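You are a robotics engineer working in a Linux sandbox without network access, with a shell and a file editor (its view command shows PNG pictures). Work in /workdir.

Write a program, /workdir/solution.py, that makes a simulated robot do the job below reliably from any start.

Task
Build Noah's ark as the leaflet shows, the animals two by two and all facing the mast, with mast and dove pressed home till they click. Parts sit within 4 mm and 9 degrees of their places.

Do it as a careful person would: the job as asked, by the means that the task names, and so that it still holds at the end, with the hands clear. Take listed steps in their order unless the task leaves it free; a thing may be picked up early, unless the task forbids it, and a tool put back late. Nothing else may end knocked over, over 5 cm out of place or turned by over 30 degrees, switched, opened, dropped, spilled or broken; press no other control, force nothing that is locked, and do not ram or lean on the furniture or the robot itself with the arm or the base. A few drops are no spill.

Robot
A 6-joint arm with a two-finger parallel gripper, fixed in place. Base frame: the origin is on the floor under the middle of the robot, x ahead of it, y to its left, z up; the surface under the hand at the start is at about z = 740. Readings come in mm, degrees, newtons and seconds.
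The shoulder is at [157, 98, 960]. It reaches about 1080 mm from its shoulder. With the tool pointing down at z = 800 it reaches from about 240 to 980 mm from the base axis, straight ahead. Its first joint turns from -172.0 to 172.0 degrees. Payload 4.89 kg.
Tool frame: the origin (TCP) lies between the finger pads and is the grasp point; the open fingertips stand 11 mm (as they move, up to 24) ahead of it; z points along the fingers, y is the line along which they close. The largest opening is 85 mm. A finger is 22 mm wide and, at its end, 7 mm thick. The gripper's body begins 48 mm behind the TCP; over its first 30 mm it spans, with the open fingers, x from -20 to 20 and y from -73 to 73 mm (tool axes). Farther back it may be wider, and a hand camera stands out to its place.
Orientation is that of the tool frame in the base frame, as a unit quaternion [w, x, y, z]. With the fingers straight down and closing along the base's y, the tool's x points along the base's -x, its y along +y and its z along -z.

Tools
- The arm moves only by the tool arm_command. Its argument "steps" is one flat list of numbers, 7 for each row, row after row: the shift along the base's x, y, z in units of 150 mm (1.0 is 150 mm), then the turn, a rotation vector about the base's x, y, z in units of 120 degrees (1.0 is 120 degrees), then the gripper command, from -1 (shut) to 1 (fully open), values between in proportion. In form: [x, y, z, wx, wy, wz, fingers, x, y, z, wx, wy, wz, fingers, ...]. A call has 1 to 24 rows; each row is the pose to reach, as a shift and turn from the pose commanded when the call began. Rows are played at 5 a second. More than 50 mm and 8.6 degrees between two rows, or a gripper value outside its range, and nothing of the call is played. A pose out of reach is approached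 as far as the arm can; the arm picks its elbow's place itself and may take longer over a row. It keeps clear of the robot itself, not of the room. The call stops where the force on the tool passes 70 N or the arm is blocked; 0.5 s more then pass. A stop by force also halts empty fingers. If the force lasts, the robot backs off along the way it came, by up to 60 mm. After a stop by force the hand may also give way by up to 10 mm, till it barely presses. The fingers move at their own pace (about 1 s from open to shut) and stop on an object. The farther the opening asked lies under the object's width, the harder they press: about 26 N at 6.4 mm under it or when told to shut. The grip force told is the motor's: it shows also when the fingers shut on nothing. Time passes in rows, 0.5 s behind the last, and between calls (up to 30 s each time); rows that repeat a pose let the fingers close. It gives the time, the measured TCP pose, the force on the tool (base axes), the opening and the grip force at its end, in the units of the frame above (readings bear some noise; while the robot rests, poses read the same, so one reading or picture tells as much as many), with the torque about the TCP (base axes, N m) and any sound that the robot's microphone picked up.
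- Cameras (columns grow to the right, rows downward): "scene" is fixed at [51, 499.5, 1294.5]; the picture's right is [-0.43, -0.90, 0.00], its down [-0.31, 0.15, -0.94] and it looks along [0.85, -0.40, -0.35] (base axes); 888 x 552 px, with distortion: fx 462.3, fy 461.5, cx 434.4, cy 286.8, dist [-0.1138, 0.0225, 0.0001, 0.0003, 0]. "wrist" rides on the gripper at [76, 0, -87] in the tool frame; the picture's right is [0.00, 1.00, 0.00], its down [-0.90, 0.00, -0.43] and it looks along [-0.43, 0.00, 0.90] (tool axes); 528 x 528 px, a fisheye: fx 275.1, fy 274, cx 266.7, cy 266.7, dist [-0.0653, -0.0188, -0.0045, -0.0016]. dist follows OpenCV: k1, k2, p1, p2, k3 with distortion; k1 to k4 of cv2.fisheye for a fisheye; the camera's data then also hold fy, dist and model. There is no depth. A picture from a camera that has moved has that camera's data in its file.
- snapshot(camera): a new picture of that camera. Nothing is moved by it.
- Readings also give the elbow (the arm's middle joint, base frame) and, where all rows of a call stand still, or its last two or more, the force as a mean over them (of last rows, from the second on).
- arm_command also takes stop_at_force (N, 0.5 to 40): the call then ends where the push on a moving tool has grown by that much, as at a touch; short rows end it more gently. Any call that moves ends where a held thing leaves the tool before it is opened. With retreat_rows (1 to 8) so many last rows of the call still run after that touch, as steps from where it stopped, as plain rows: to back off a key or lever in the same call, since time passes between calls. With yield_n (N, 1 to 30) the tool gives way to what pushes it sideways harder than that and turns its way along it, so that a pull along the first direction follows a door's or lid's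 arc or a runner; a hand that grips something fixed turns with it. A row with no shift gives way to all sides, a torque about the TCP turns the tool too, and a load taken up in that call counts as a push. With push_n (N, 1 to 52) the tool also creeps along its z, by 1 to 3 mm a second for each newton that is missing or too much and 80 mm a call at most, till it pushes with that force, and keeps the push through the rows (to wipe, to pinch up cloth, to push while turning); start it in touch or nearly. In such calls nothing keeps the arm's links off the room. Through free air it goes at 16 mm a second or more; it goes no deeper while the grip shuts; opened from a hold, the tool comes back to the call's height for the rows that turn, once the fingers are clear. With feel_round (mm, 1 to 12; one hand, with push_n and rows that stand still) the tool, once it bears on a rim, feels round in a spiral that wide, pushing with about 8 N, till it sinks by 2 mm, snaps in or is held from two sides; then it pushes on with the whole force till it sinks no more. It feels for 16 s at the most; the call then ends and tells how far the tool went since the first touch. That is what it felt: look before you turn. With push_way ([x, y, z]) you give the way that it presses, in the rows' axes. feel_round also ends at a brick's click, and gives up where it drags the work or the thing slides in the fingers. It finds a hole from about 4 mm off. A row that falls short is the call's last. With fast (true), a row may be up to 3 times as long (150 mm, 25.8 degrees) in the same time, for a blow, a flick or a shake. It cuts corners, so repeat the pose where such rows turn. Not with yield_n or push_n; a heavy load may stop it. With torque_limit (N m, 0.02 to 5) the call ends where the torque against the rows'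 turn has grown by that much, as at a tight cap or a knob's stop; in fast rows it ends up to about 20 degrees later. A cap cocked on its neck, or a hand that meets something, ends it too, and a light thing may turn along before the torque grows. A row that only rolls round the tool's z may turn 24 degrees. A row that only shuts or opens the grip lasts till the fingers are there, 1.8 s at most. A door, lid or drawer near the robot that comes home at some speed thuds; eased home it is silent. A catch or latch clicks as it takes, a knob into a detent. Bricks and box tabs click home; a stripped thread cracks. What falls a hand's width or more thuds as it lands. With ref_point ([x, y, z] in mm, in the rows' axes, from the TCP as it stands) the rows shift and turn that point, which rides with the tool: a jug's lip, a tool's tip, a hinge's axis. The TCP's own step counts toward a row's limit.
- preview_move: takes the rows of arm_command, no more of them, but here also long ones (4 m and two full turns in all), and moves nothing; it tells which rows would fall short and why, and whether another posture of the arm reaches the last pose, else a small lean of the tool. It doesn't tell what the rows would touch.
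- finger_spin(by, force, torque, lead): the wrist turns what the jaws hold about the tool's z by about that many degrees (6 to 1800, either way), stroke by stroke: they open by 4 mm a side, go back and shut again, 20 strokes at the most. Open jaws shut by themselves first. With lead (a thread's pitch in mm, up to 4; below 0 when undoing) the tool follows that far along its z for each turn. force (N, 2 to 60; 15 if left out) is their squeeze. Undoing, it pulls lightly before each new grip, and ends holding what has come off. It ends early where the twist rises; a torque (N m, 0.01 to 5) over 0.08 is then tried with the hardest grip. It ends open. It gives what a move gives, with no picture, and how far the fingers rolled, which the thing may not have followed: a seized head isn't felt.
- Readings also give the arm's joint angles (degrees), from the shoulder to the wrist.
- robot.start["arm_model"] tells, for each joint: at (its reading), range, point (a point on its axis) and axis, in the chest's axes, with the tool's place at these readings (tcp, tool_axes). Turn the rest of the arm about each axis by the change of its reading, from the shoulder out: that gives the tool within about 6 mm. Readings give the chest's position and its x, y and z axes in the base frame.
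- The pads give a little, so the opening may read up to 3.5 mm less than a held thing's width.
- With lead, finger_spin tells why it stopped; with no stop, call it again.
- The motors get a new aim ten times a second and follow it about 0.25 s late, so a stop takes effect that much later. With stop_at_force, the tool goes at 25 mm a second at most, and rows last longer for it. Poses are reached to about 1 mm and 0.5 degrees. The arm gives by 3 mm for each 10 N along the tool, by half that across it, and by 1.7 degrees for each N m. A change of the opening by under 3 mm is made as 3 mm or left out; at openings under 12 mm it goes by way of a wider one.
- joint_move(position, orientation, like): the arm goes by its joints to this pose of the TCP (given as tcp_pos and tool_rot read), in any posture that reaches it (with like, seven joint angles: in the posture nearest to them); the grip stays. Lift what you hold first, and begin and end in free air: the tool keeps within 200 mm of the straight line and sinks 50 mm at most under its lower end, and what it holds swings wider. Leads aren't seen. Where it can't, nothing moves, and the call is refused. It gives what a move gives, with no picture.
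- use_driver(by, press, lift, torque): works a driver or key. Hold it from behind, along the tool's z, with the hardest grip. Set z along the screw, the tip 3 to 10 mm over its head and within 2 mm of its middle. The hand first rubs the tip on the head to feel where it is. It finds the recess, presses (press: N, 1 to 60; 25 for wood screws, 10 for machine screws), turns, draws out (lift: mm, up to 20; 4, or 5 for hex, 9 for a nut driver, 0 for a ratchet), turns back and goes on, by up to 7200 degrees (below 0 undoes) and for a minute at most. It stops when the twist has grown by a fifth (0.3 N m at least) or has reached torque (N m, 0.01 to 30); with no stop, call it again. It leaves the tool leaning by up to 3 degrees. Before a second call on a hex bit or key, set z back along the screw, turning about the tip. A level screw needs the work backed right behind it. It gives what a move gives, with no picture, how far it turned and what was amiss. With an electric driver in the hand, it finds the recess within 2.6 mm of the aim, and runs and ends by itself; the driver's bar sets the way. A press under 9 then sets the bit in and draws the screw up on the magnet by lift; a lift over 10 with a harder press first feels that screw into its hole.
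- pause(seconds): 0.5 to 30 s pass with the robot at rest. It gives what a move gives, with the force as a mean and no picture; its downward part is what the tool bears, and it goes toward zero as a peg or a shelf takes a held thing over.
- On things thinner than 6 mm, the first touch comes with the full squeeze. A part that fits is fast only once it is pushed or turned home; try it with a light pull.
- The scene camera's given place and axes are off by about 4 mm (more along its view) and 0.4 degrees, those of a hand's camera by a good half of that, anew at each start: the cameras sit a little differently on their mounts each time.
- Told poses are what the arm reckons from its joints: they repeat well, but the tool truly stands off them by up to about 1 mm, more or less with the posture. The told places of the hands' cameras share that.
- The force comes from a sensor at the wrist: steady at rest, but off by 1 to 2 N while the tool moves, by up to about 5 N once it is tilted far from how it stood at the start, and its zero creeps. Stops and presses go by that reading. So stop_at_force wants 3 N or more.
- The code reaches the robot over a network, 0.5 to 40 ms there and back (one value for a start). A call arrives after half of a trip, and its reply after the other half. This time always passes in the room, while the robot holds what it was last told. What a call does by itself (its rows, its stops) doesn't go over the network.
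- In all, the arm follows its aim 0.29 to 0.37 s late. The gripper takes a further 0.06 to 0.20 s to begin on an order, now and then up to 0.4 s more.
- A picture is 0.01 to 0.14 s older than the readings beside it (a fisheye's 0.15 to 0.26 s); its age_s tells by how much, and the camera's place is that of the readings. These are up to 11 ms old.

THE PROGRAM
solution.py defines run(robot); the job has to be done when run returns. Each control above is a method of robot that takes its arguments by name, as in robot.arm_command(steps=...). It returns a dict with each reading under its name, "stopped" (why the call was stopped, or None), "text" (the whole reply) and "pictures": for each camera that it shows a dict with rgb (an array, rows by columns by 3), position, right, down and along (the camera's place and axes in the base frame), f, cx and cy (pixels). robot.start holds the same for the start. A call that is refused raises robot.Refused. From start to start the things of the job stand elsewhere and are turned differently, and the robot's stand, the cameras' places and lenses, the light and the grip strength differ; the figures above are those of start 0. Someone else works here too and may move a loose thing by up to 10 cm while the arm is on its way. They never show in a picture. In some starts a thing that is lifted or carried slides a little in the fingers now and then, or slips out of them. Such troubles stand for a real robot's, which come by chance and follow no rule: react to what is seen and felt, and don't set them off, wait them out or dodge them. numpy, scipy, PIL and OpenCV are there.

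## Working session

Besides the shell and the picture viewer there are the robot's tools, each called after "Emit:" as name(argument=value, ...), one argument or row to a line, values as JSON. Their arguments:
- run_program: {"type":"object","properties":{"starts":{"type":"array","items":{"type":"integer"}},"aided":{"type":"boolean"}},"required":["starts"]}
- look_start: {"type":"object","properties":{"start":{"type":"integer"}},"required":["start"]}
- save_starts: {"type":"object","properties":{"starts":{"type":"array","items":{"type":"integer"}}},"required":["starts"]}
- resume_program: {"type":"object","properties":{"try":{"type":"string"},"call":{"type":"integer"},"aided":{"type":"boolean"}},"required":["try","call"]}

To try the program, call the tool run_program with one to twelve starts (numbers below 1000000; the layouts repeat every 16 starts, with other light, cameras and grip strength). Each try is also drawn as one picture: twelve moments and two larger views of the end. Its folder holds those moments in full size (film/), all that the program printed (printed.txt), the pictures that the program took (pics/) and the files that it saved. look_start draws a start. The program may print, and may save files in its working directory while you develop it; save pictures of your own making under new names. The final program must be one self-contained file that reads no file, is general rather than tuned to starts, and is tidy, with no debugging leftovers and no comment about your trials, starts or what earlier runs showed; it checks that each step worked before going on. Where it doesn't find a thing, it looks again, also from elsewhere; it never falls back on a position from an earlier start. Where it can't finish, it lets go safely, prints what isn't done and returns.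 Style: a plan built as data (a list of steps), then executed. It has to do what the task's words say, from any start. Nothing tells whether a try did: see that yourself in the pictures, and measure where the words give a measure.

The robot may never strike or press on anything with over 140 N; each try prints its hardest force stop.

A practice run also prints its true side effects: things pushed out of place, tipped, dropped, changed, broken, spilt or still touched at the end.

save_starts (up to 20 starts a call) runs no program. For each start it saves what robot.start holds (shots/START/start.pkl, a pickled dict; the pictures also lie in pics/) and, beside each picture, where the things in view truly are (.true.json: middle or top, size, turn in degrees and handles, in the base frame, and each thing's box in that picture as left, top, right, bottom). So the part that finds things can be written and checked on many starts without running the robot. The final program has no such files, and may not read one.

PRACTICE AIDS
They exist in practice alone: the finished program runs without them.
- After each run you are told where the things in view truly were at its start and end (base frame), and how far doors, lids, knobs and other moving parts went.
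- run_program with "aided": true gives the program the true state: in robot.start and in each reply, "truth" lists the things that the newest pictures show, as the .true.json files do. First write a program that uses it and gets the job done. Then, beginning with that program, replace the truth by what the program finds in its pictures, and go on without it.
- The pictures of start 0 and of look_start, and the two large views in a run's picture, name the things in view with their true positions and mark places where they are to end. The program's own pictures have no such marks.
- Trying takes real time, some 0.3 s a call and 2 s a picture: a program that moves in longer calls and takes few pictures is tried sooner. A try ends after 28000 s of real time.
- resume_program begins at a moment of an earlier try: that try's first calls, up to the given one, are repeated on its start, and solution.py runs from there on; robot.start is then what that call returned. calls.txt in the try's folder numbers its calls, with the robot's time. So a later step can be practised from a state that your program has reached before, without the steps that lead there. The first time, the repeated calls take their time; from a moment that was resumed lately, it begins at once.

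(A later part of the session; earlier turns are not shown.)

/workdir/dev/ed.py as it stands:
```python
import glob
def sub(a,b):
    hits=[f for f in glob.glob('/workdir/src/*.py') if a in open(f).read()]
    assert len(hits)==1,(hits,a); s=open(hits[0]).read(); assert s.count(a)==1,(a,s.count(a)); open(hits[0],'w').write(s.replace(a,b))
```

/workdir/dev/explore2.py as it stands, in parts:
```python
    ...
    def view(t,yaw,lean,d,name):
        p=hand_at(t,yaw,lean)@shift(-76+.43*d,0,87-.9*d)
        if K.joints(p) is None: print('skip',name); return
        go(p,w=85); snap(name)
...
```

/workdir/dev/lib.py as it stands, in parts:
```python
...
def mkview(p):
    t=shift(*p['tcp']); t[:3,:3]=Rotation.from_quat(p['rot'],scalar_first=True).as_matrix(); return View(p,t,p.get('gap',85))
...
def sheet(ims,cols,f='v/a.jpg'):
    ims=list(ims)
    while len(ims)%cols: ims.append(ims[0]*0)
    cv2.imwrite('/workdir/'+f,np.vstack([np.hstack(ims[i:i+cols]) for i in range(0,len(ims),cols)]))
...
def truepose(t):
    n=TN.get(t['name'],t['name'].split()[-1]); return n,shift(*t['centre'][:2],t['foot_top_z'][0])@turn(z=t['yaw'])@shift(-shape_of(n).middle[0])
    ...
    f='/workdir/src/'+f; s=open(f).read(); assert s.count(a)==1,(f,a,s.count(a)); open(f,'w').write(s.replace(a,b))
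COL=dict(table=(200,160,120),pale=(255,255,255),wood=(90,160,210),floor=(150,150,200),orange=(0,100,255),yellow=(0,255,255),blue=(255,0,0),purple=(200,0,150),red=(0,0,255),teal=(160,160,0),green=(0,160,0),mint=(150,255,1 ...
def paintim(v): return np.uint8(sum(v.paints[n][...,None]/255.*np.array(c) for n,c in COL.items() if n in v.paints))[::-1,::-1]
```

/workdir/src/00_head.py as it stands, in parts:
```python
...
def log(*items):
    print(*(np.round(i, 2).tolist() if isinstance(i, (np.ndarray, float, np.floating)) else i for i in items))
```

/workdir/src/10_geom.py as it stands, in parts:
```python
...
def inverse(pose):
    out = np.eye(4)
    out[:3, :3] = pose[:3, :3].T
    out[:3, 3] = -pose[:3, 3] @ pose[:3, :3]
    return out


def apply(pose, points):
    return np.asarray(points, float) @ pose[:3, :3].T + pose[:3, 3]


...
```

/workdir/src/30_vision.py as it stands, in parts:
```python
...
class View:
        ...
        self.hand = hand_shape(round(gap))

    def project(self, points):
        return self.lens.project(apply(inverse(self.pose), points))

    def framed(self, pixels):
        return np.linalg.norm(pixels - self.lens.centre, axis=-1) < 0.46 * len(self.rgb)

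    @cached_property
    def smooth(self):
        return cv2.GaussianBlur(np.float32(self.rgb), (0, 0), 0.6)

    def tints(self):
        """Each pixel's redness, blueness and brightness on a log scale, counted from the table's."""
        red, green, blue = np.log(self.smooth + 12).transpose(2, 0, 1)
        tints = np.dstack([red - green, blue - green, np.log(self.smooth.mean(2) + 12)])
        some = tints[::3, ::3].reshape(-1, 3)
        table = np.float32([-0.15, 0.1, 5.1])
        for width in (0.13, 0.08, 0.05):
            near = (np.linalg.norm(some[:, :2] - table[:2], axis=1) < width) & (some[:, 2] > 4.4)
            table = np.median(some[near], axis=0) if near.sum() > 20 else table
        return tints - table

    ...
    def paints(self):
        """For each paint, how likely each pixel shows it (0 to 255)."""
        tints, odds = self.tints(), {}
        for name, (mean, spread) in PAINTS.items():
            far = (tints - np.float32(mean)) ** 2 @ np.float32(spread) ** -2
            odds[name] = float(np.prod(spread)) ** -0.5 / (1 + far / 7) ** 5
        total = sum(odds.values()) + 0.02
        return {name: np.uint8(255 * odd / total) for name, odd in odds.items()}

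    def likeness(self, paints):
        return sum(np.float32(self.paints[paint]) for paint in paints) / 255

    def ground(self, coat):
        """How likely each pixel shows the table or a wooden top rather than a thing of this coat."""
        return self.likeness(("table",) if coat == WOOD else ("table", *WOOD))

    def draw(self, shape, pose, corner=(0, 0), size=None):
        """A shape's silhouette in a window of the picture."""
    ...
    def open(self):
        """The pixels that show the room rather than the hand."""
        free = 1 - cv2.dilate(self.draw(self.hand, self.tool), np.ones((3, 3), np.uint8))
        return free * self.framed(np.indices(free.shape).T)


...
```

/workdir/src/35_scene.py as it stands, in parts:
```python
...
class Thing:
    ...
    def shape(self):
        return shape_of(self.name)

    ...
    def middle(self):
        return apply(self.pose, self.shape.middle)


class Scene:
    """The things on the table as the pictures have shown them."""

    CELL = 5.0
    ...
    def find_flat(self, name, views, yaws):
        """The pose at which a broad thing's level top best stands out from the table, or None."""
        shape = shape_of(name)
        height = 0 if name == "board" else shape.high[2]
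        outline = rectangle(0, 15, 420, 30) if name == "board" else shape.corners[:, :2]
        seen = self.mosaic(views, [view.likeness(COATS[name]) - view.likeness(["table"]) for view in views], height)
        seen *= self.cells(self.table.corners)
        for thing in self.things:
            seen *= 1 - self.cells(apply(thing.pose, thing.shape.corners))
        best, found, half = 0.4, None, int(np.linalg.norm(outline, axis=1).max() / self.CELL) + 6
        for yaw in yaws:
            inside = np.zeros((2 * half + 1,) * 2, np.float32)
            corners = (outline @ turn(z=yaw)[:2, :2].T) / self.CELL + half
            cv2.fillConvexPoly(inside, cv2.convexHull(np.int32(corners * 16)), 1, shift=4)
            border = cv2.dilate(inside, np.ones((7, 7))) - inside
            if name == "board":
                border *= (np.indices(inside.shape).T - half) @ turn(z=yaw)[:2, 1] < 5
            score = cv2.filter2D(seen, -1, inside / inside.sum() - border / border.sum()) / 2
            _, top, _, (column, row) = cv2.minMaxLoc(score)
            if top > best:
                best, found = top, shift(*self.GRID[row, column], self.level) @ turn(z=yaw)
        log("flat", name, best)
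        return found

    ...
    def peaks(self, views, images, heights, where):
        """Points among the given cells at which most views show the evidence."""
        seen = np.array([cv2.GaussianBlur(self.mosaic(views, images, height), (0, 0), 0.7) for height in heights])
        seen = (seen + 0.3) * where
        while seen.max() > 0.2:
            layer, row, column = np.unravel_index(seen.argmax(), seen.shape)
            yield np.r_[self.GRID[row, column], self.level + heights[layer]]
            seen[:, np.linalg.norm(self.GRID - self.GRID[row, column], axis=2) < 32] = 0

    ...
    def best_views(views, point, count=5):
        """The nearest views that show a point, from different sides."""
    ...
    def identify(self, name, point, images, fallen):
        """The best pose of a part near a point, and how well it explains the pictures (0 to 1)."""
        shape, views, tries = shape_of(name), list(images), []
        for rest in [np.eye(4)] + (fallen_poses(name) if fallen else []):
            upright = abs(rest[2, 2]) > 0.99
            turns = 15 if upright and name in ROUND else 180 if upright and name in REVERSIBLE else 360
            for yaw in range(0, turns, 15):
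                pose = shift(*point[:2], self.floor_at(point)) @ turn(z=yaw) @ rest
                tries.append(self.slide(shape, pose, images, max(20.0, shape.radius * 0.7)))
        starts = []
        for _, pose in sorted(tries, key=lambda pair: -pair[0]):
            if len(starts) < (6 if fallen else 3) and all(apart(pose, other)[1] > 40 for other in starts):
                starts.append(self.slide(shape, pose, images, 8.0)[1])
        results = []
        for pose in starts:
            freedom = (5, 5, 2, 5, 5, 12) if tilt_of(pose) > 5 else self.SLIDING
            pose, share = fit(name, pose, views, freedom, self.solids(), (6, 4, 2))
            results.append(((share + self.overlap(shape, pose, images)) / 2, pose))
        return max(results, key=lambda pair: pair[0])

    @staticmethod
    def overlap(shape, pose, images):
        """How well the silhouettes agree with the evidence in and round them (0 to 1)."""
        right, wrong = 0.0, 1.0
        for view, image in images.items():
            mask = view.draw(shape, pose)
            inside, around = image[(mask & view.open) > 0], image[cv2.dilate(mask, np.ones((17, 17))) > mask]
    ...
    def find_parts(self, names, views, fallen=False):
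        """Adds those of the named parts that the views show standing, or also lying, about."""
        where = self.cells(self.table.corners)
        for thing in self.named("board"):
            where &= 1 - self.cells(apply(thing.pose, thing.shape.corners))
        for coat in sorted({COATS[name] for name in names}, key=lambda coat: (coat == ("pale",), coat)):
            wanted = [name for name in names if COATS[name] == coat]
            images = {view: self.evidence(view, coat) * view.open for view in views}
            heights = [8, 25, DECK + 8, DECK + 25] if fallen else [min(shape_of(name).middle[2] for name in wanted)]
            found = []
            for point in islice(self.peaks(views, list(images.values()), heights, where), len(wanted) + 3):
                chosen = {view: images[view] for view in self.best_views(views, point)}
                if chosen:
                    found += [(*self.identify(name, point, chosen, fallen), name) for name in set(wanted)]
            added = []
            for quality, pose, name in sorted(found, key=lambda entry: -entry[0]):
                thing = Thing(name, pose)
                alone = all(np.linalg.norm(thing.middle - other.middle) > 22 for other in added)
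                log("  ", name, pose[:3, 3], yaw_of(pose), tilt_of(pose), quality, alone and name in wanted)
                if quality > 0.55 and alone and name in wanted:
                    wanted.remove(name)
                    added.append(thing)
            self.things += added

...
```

```bash
kill -- -$(cat /tmp/bash_jobs.1000/32296788898b/pid); cd /workdir && python - <<'E'
exec(open('/workdir/dev/ed.py').read())
sub('''            score = cv2.filter2D(seen, -1, inside / inside.sum() - border / border.sum()) / 2
''','''            within, without = (cv2.filter2D(seen, -1, mask / mask.sum()) for mask in (inside, border))
            score = np.sqrt(within.clip(0) * (-without).clip(0))
''')
sub("best, found, half = 0.4,","best, found, half = 0.5,")
E
timeout 200 python dev/t8.py 6 2>&1 | tail -50
```

```text
   blue doll [1036.84, 132.01, 740.27] 0.56 0.01 0.07999999821186066 False
   blue doll [1036.61, 131.71, 740.23] 0.07 0.01 0.07999999821186066 False
   ring [909.17, 1.7, 740.56] 1.28 0.01 0.9599999785423279 True
   ring [1080.07, 125.56, 740.0] -1.21 0.0 0.10000000149011612 False
   ring [1032.37, 126.54, 739.96] 0.56 0.0 0.05000000074505806 False
   ring [1060.47, 118.21, 740.06] 0.91 0.0 0.029999999329447746 False
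   lion [613.46, 387.7, 741.3] 78.53 0.08 0.8399999737739563 True
   lion [688.93, 201.14, 741.19] -39.16 0.05 0.8299999833106995 True
   lion [688.92, 201.15, 741.17] -39.25 0.05 0.8299999833106995 False
   lion [890.53, 207.11, 740.01] -11.37 0.02 0.20000000298023224 False
   lion [1071.45, 124.12, 740.44] 17.98 0.0 0.09000000357627869 False
   purple doll [890.37, 207.27, 741.18] -0.57 0.02 0.8299999833106995 True
   purple doll [1045.01, 142.43, 740.0] -0.53 0.01 0.14000000059604645 False
   purple doll [1067.76, 132.09, 740.08] 1.18 0.0 0.12999999523162842 False
   purple doll [1019.19, 137.86, 740.05] 2.36 0.01 0.09000000357627869 False
   roof [1050.72, 139.9, 740.45] 156.14 0.02 0.9599999785423279 True
   roof [1050.72, 139.9, 740.44] 156.14 0.02 0.9599999785423279 False
   roof [1050.72, 139.9, 740.44] 156.14 0.02 0.9599999785423279 False
   roof [1050.73, 139.92, 740.27] 156.14 0.01 0.9200000166893005 False
   giraffe [501.71, 488.63, 741.45] 154.45 0.05 0.8700000047683716 True
   giraffe [720.56, 253.34, 741.46] 173.37 0.08 0.8600000143051147 True
   giraffe [1015.31, 141.89, 739.86] -141.14 0.0 0.10000000149011612 False
   giraffe [1017.72, 140.19, 739.88] -151.9 0.01 0.10000000149011612 False
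   dove [799.23, 205.45, 740.65] 94.61 0.0 0.8899999856948853 True
   sheep [649.3, 293.13, 741.5] 25.58 0.05 0.8799999952316284 True
   elephant [933.03, 277.37, 740.63] -95.28 0.03 0.8700000047683716 True
   elephant [592.99, 333.74, 740.85] -48.75 0.02 0.8700000047683716 True
   sheep [690.44, 657.3, 741.15] 75.9 0.02 0.7900000214576721 True
   elephant [650.86, 293.64, 738.58] 25.23 0.03 0.7300000190734863 False
   sheep [934.95, 278.85, 741.28] -94.9 0.03 0.7099999785423279 False
   sheep [593.3, 334.96, 742.56] -49.13 0.06 0.6800000071525574 False
   elephant [690.51, 658.3, 739.77] 76.08 0.01 0.6200000047683716 False
   dove [595.35, 335.36, 740.26] 130.67 0.0 0.550000011920929 False
   sheep [798.24, 206.91, 739.77] 104.67 0.01 0.550000011920929 False
   dove [651.4, 294.48, 740.91] 26.84 0.01 0.5400000214576721 False
   dove [691.63, 659.24, 741.15] 81.06 0.01 0.5299999713897705 False
   dove [938.34, 278.3, 740.27] 85.73 0.01 0.5299999713897705 False
   elephant [794.87, 211.56, 738.94] -71.56 0.04 0.47999998927116394 False
   dove [865.01, 570.95, 739.89] -129.33 0.0 0.41999998688697815 False
   sheep [867.13, 572.53, 739.82] 49.24 0.04 0.4000000059604645 False
   sheep [1040.19, 145.09, 739.88] 156.65 0.0 0.4000000059604645 False
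   elephant [878.26, 583.55, 739.14] -138.33 0.0 0.3700000047683716 False
   sheep [1062.13, 136.26, 739.96] 143.57 0.0 0.33000001311302185 False
   dove [1034.37, 147.91, 739.96] -20.9 0.0 0.3100000023841858 False
   dove [1048.72, 141.34, 740.0] 178.88 0.0 0.28999999165534973 False
   elephant [1039.17, 138.22, 739.91] 143.61 0.0 0.14000000059604645 False
   elephant [1036.4, 140.84, 739.88] 174.62 0.0 0.11999999731779099 False
24 6.738361835479736 17.8251793384552
hull [0.8 0.1] rack [-377.  -43.] -1 gable [1.5 0.3] wall [1.6 0.3] gable [1.4 0.3] wall [1.3 0.3] rainbow [-375.   67.] -1 stand [ 387. -193.] 81 mast [ 387. -193.] 81 board [242. 162.] -2 board [-229.  165.] 0 blue  [ 2.7 51.9] ring [ 466. -191.] 46 lion [1.4 0.5] lion [1.6 0.2] purpl [  1.4 130.6] roof [1.2 0.1] giraf [1.5 0.6] giraf [1.5 0.4] dove [ 244. -125.] 140 sheep [1.6 0.6] eleph [0.7 0.3] eleph [1.  0.3] sheep [1.4 0.1] 
 table [[-600.0, -284.0], [-600.0, 296.0], [606.0, -283.0], [606.0, 296.0]]
```

```bash
cd /workdir && python - <<'E'
exec(open('/workdir/dev/ed.py').read())
sub('''        return self.likeness(("table",) if coat == WOOD else ("table", *WOOD))''','''        return self.likeness(["table"]) + (coat != WOOD) * 0.3 * self.likeness(WOOD)''')
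sub('''        seen = (seen + 0.3) * where
        while seen.max() > 0.2:''','''        seen *= where
        while seen.max() > 0.12:''')
sub('''            for point in islice(self.peaks(views, list(images.values()), heights, where), len(wanted) + 3):
                chosen = {view: images[view] for view in self.best_views(views, point)}
                if chosen:
''','''            for point in islice(self.peaks(views, list(images.values()), heights, where), len(wanted) + 4):
                chosen = {view: images[view] for view in self.best_views(views, point)}
                taken = any(quality > 0.75 and Thing(name, pose).covers(point) for quality, pose, name in found)
                if chosen and not taken:
''')
sub('''        return apply(self.pose, self.shape.middle)
''','''        return apply(self.pose, self.shape.middle)

    def covers(self, point, margin=8.0):
        point = apply(inverse(self.pose), point)
        return bool((point > self.shape.low - margin).all() and (point < self.shape.high + margin).all())
''')
sub("np.round(i, 2).tolist()","np.round(np.float64(i), 2).tolist()")
E
timeout 500 python dev/t8.py 1,4,6,9,13,15 q 2>&1 | tail -50
```

```text
1 hull (4.47213595499958, 0.9999999999999994) 1.572392225265503
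22 6.57236123085022 18.395432710647583
hull [1.  0.4] rack [-389.   34.] -2 gable [1.7 0.5] wall [1.9 0.5] gable [1.5 0.5] wall [1.7 0.5] rainbow [-385.  144.] -2 stand [ 348. -110.] 90 mast [ 349. -110.] 90 board [208. 161.] -14 blue  [ 2.1 44.2] ring [ 446. -215.] 43 lion [0.9 0.3] lion [1.5 0.2] purpl [ 2.2 13.5] roof [  1.7 179.6] giraf [1.9 0.6] giraf [1.6 0.4] eleph [1.1 0.5] eleph [1.2 0.1] dove [ 347. -201.] -30 sheep [1.1 0.6] 
 table [[-651.0, -224.0], [-603.0, 411.0], [547.0, -315.0], [596.0, 319.0]]
4 hull (6.4031242374328485, 0.0) 1.4302666187286377
24 6.485360383987427 16.932562828063965
hull [0.2 0. ] rack [-373. -108.] -14 gable [1.9 0.5] wall [1.8 0.5] gable [1.8 0.5] wall [1.5 0.5] rainbow [-347.   -1.] -14 stand [ 445. -108.] 91 mast [ 445. -108.] 91 board [-208.  153.] 0 board [308. 103.] 2 blue  [ 1.8 87.6] ring [ 282. -139.] 42 lion [0.9 0.2] lion [1.3 0.1] purpl [ 1.5 23.7] roof [  1.1 179.6] giraf [1.7 0.1] giraf [1.6 0.2] eleph [0.9 0.1] sheep [1.4 0.7] eleph [1.4 0.3] sheep [1.3 0.7] dove [ 289. -214.] 12 
 table [[-579.0, -296.0], [-579.0, 428.0], [626.0, -296.0], [626.0, 428.0]]
6 hull (4.47213595499958, 0.0) 1.5005640983581543
24 7.3128392696380615 14.28012466430664
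hull [0.8 0.1] rack [-377.  -43.] -1 gable [1.5 0.3] wall [1.6 0.3] gable [1.4 0.3] wall [1.3 0.3] rainbow [-375.   67.] -1 stand [ 387. -193.] 81 mast [ 387. -193.] 81 board [242. 162.] -2 board [-229.  165.] 0 blue  [ 2.7 51.9] ring [ 466. -191.] 46 lion [1.4 0.5] lion [1.6 0.3] purpl [  1.4 130.6] roof [1.1 0.1] giraf [1.5 0.6] giraf [1.5 0.4] dove [ 244. -125.] 140 sheep [1.6 0.6] eleph [0.7 0.3] eleph [1.  0.3] sheep [1.4 0.1] 
 table [[-600.0, -284.0], [-600.0, 296.0], [606.0, -283.0], [606.0, 296.0]]
9 hull (8.246211251235321, 0.0) 1.3016064167022705
24 6.225810289382935 14.789790630340576
hull [0.9 0.3] rack [-337.  -27.] 0 gable [1.7 0.3] wall [1.7 0.3] gable [1.6 0.3] wall [1.7 0.3] rainbow [-337.   83.] 0 stand [ 392. -126.] 157 mast [ 392. -126.] 157 board [-227.  174.] -4 board [225. 108.] -6 blue  [ 2.3 91.7] ring [453. -10.] 87 lion [1.  0.2] lion [1.1 0.1] purpl [ 1.7 27.1] roof [  1.4 179.8] giraf [1.9 0.2] giraf [1.4 0.2] eleph [1.3 0.1] dove [ 254. -223.] -119 sheep [1.2 0.3] sheep [1.6 0.1] eleph [1.2 0.5] 
 table [[576.0, -322.0], [-627.0, -254.0], [608.0, 237.0], [-595.0, 306.0]]
13 hull (4.47213595499958, 1.0000000000000018) 1.2667081356048584
24 6.952121019363403 14.619269847869873
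hull [0.3 0.2] rack [-380.  -88.] -1 gable [1.7 0.3] wall [1.5 0.3] gable [1.3 0.3] wall [1.2 0.3] rainbow [-378.   22.] -1 stand [ 387. -173.] 94 mast [ 387. -173.] 94 board [214. 152.] -6 board [-228.  154.] 2 blue  [  1.2 167.9] ring [ 176. -128.] 46 lion [0.7 0.2] lion [1.2 0.3] purpl [1.3 0.3] roof [0.5 0.4] giraf [1.3 0.1] giraf [1.2 0.1] sheep [1.6 0.1] sheep [1.  0.5] eleph [0.7 0.3] dove [ 240. -112.] 40 eleph [1.3 0. ] 
 table [[-601.0, -303.0], [-616.0, 422.0], [608.0, -278.0], [593.0, 446.0]]
15 hull (6.0, 1.0000000000000018) 1.4364738464355469
24 7.652381181716919 13.781561374664307
hull [0.7 0.2] rack [-360.  -96.] 17 gable [1.5 0.1] wall [1.4 0.1] gable [1.3 0.1] wall [1.4 0.1] rainbow [-392.    9.] 17 stand [412. -68.] 91 mast [412. -68.] 91 board [270. 142.] -2 board [-215.  171.] 2 blue  [ 1.7 67.5] ring [ 231. -121.] 48 lion [0.7 0.5] lion [0.5 0.2] purpl [  1.8 101.5] roof [1.3 0.4] giraf [1.5 0.2] giraf [1.7 0.1] sheep [0.9 0. ] eleph [1.  0.2] sheep [1.4 0.4] dove [ 420. -182.] 168 eleph [1.  0.1] 
 table [[-613.0, -282.0], [-620.0, 467.0], [621.0, -269.0], [614.0, 480.0]]
```

```bash
cd /workdir && cat > dev/t9.py <<'E'
exec(open('dev/lib.py').read())
s=1
P=pickle.load(open(f'runs/005_start{s}/pics.pkl','rb')); V={k:mkview(p) for k,p in P.items()}
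th,tc=pickle.load(open(f'dev/scene{s}.pkl','rb'))
T=[truepose(t) for t in {(t['name'],tuple(t['centre'])):t for p in P.values() for t in p['truth']}.values()]
print([(n,(inverse(th[0][1])@p)[:2,3]) for n,p in T if n=='sheep'])
ims=[]
for k in ('survey_7','cal_2','survey_5'): ims+=[V[k].rgb[::-1,::-1,::-1]]
for k in ('survey_7','cal_2','survey_5'): ims+=[paintim(V[k])]
sheet(ims,3)
E
timeout 100 python dev/t9.py; timeout 100 python dev/t8.py 1 | grep -E "flat|sheep \["|head -20
```

```text
[('sheep', array([-131.43, -162.39])), ('sheep', array([ -47.37, -176.37]))]
flat hull 0.69
flat rack 0.63
flat stand 0.73
flat board 0.81
flat board 0.5
   sheep [618.98, 14.91, 741.24] 152.43 0.04 0.75 False
   sheep [616.87, 85.05, 741.12] -122.43 0.03 0.73 True
   sheep [496.65, 281.93, 743.38] -84.45 0.04 0.7 False
   sheep [898.9, -188.67, 740.62] -86.5 0.01 0.46 False
   sheep [780.22, 426.77, 740.47] 134.91 0.01 0.41 True
   sheep [674.49, 540.36, 739.89] 135.15 0.0 0.32 True
   sheep [770.43, 442.69, 740.09] 164.5 0.0 0.32 True
   sheep [736.05, 532.87, 739.56] -37.59 0.0 0.3 True
   sheep [753.8, 532.41, 740.0] -28.62 0.0 0.24 True
hull [1.  0.4] rack [-389.   34.] -2 gable [1.7 0.5] wall [1.9 0.5] gable [1.5 0.5] wall [1.7 0.5] rainbow [-385.  144.] -2 stand [ 348. -110.] 90 mast [ 349. -110.] 90 board [208. 161.] -14 blue  [ 2.1 44.2] ring [ 446. -215.] 43 lion [0.9 0.3] lion [1.5 0.2] purpl [ 2.2 13.5] roof [  1.7 179.6] giraf [1.9 0.6] giraf [1.6 0.4] eleph [1.1 0.5] eleph [1.2 0.1] dove [ 347. -201.] -30 sheep [1.1 0.6] 
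```

View /workdir/v/a.jpg

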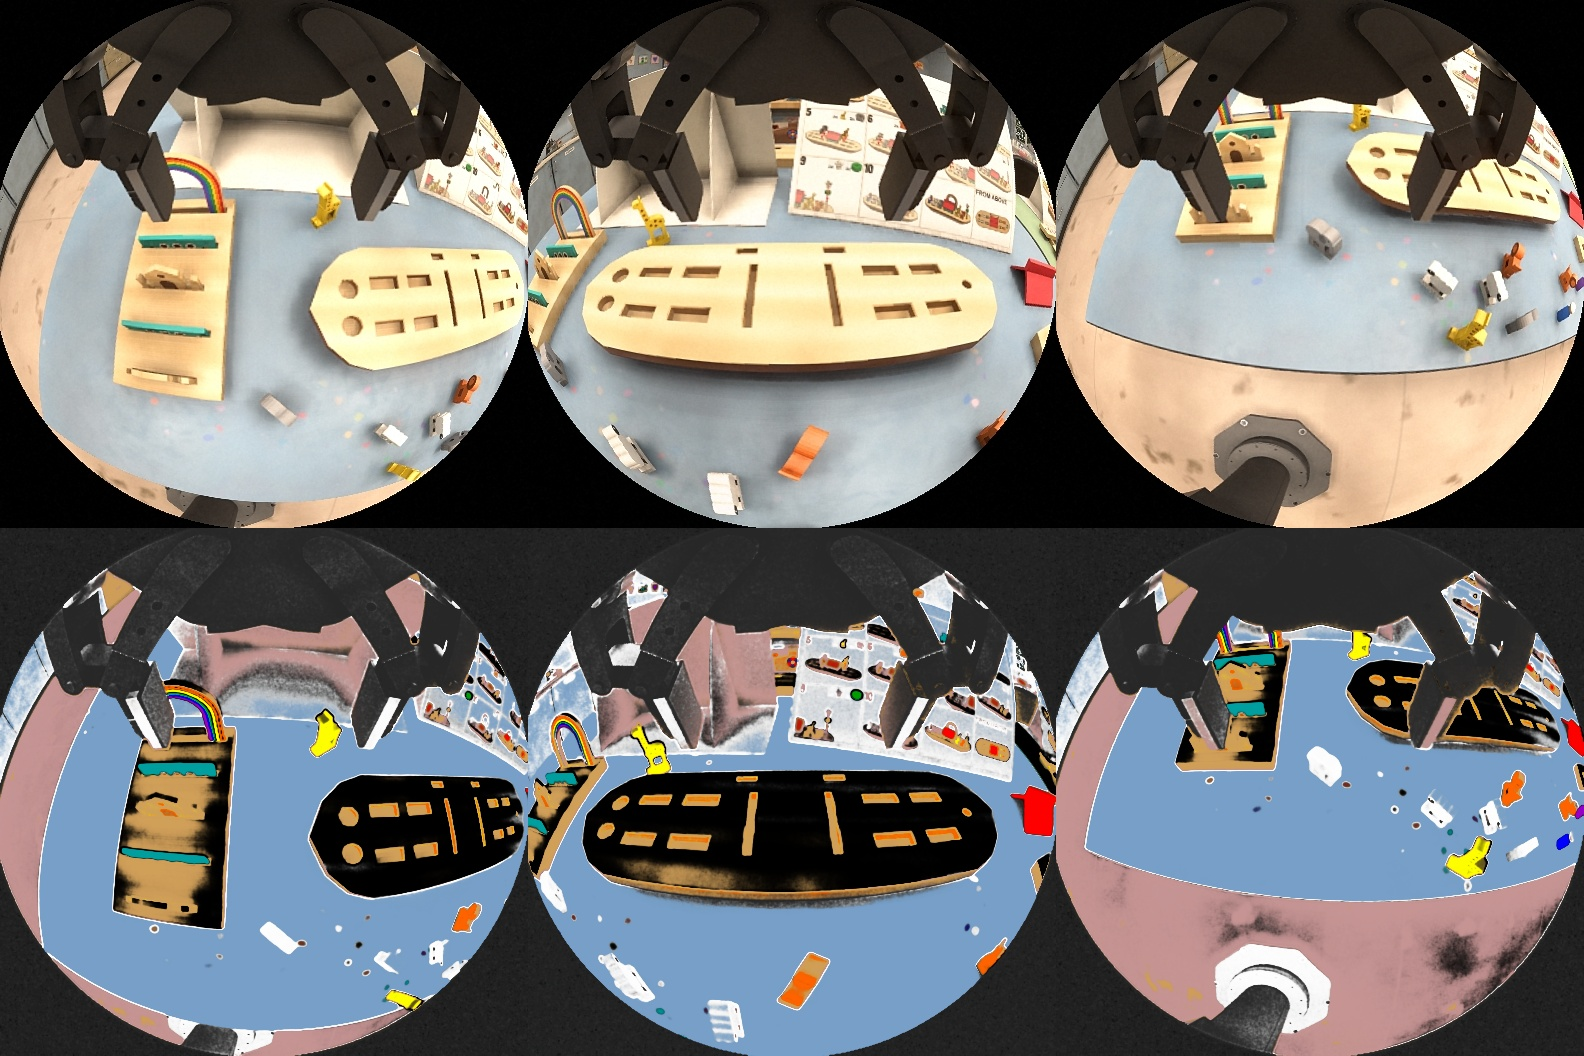

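```bash
cd /workdir && sed -i "s/mint=(150,255,150),black=(40,40,40))/black=(40,40,40)); COL['lit wood']=(130,200,240)/" dev/lib.py && python - <<'E'
exec(open('/workdir/dev/ed.py').read())
sub('''        total = sum(odds.values()) + 0.02
''','''        odds["pale"] += np.float32(300) * ((self.smooth[..., 0] > 240) & (self.smooth[..., 2] > 228))
        total = sum(odds.values()) + 0.02
''')
sub('''    def tints(self):
''','''    @cached_property
    def tints(self):
''')
sub("tints, odds = self.tints(), {}","tints, odds = self.tints, {}")
sub('''            results.append(((share + self.overlap(shape, pose, images)) / 2, pose))
        return max(results, key=lambda pair: pair[0])
''','''            results.append(((share + self.overlap(shape, pose, images)) / 2, pose))
        quality, pose = max(results, key=lambda pair: pair[0])
        if COATS[name] == ("pale",):
            shades = np.concatenate([view.tints[view.draw(shape, pose) * images[view] > 0.5, 2] for view in views])
            whiteness = (shades + 0.18).sum() / (len(shades) + 1)
            log("   white", whiteness)
            quality -= np.clip(whiteness if name == "elephant" else -whiteness, 0, 0.12)
        return quality, pose
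''')
E
timeout 500 python dev/t8.py 1,4,13 2>&1 | grep -E "^[0-9h]|table|True|white|flat" | awk '/white/{printf "%s ",$2; next} /True/{printf "%s:%s ",$1,$(NF-1); next} /flat/{printf "%s:%s ",$2,$3; next} {print ""; print}' | cut -c1-420
```

```text
hull:0.69 
1 hull (4.47213595499958, 0.9999999999999994) 1.5685961246490479
rack:0.63 stand:0.73 board:0.82 board:0.62 board:0.5 blue:0.86 ring:0.98 lion:0.89 lion:0.86 purple:0.88 roof:0.95 giraffe:0.9 giraffe:0.87 0.24 0.24 0.27 0.27 0.27 0.29 -0.13 -0.14 -0.15 -0.18 -0.2 -0.25 0.2 0.2 0.2 0.33 0.35 0.37 elephant:0.9 dove:0.88 elephant:0.87 sheep:0.86 sheep:0.86 
24 8.192736148834229 16.691380977630615

hull [1.  0.4] rack [-389.   34.] -2 gable [1.7 0.5] wall [1.9 0.5] gable [1.5 0.5] wall [1.7 0.5] rainbow [-385.  144.] -2 stand [ 348. -110.] 90 mast [ 349. -110.] 90 board [208. 161.] -14 board [-244.  195.] -4 blue  [ 1.8 45.1] ring [ 446. -215.] 43 lion [0.9 0.3] lion [1.5 0.2] purpl [ 2.2 13.5] roof [  1.7 179.6] giraf [1.9 0.6] giraf [1.6 0.4] eleph [1.1 0.5] dove [ 347. -201.] -30 eleph [1.2 0.1] sheep [1.8 0

 table [[-651.0, -224.0], [-607.0, 361.0], [547.0, -315.0], [592.0, 270.0]]
hull:0.72 
4 hull (6.4031242374328485, 0.0) 1.1156306266784668
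rack:0.76 stand:0.71 board:0.6 board:0.52 board:0.5 blue:0.84 ring:0.98 lion:0.92 lion:0.91 purple:0.87 roof:0.97 giraffe:0.92 giraffe:0.92 0.31 0.31 0.33 -0.07 -0.09 -0.12 0.23 0.23 0.24 -0.1 -0.11 -0.12 0.22 0.22 0.22 0.25 0.25 0.32 elephant:0.9 sheep:0.9 elephant:0.9 sheep:0.89 dove:0.88 
24 5.742353200912476 15.30024766921997

hull [0.2 0. ] rack [-373. -108.] -14 gable [1.9 0.5] wall [1.8 0.5] gable [1.8 0.5] wall [1.5 0.5] rainbow [-347.   -1.] -14 stand [ 445. -108.] 91 mast [ 445. -108.] 91 board [-208.  153.] 0 board [308. 103.] 2 blue  [ 1.8 87.6] ring [ 282. -139.] 42 lion [0.9 0.2] lion [1.3 0.1] purpl [ 1.5 23.7] roof [  1.1 179.6] giraf [1.7 0.1] giraf [1.6 0.2] eleph [0.9 0.1] sheep [1.4 0.7] eleph [1.4 0.3] sheep [1.3 0.7] dove

 table [[-579.0, -296.0], [-579.0, 428.0], [626.0, -296.0], [626.0, 428.0]]
hull:0.62 
13 hull (4.47213595499958, 1.0000000000000018) 1.5586647987365723
rack:0.72 stand:0.79 board:0.76 board:0.67 board:0.5 blue:0.84 ring:0.98 lion:0.9 lion:0.87 purple:0.87 roof:0.92 giraffe:0.9 giraffe:0.89 -0.11 -0.11 -0.09 -0.1 -0.11 -0.09 0.34 0.34 0.37 0.23 0.23 0.24 0.33 0.33 0.34 0.41 0.39 0.41 0.47 0.47 0.46 sheep:0.86 sheep:0.86 elephant:0.85 dove:0.85 elephant:0.84 
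24 7.323784828186035 15.211472511291504

hull [0.3 0.2] rack [-380.  -88.] -1 gable [1.7 0.3] wall [1.5 0.3] gable [1.3 0.3] wall [1.2 0.3] rainbow [-378.   22.] -1 stand [ 387. -173.] 94 mast [ 387. -173.] 94 board [214. 152.] -6 board [-228.  154.] 2 blue  [  1.2 167.9] ring [ 176. -128.] 46 lion [0.7 0.2] lion [1.2 0.3] purpl [1.3 0.3] roof [0.5 0.4] giraf [1.3 0.1] giraf [1.2 0.1] sheep [1.6 0.1] sheep [1.  0.5] eleph [0.7 0.3] dove [ 240. -112.] 40 ele

 table [[-601.0, -303.0], [-616.0, 422.0], [608.0, -278.0], [593.0, 446.0]]
```

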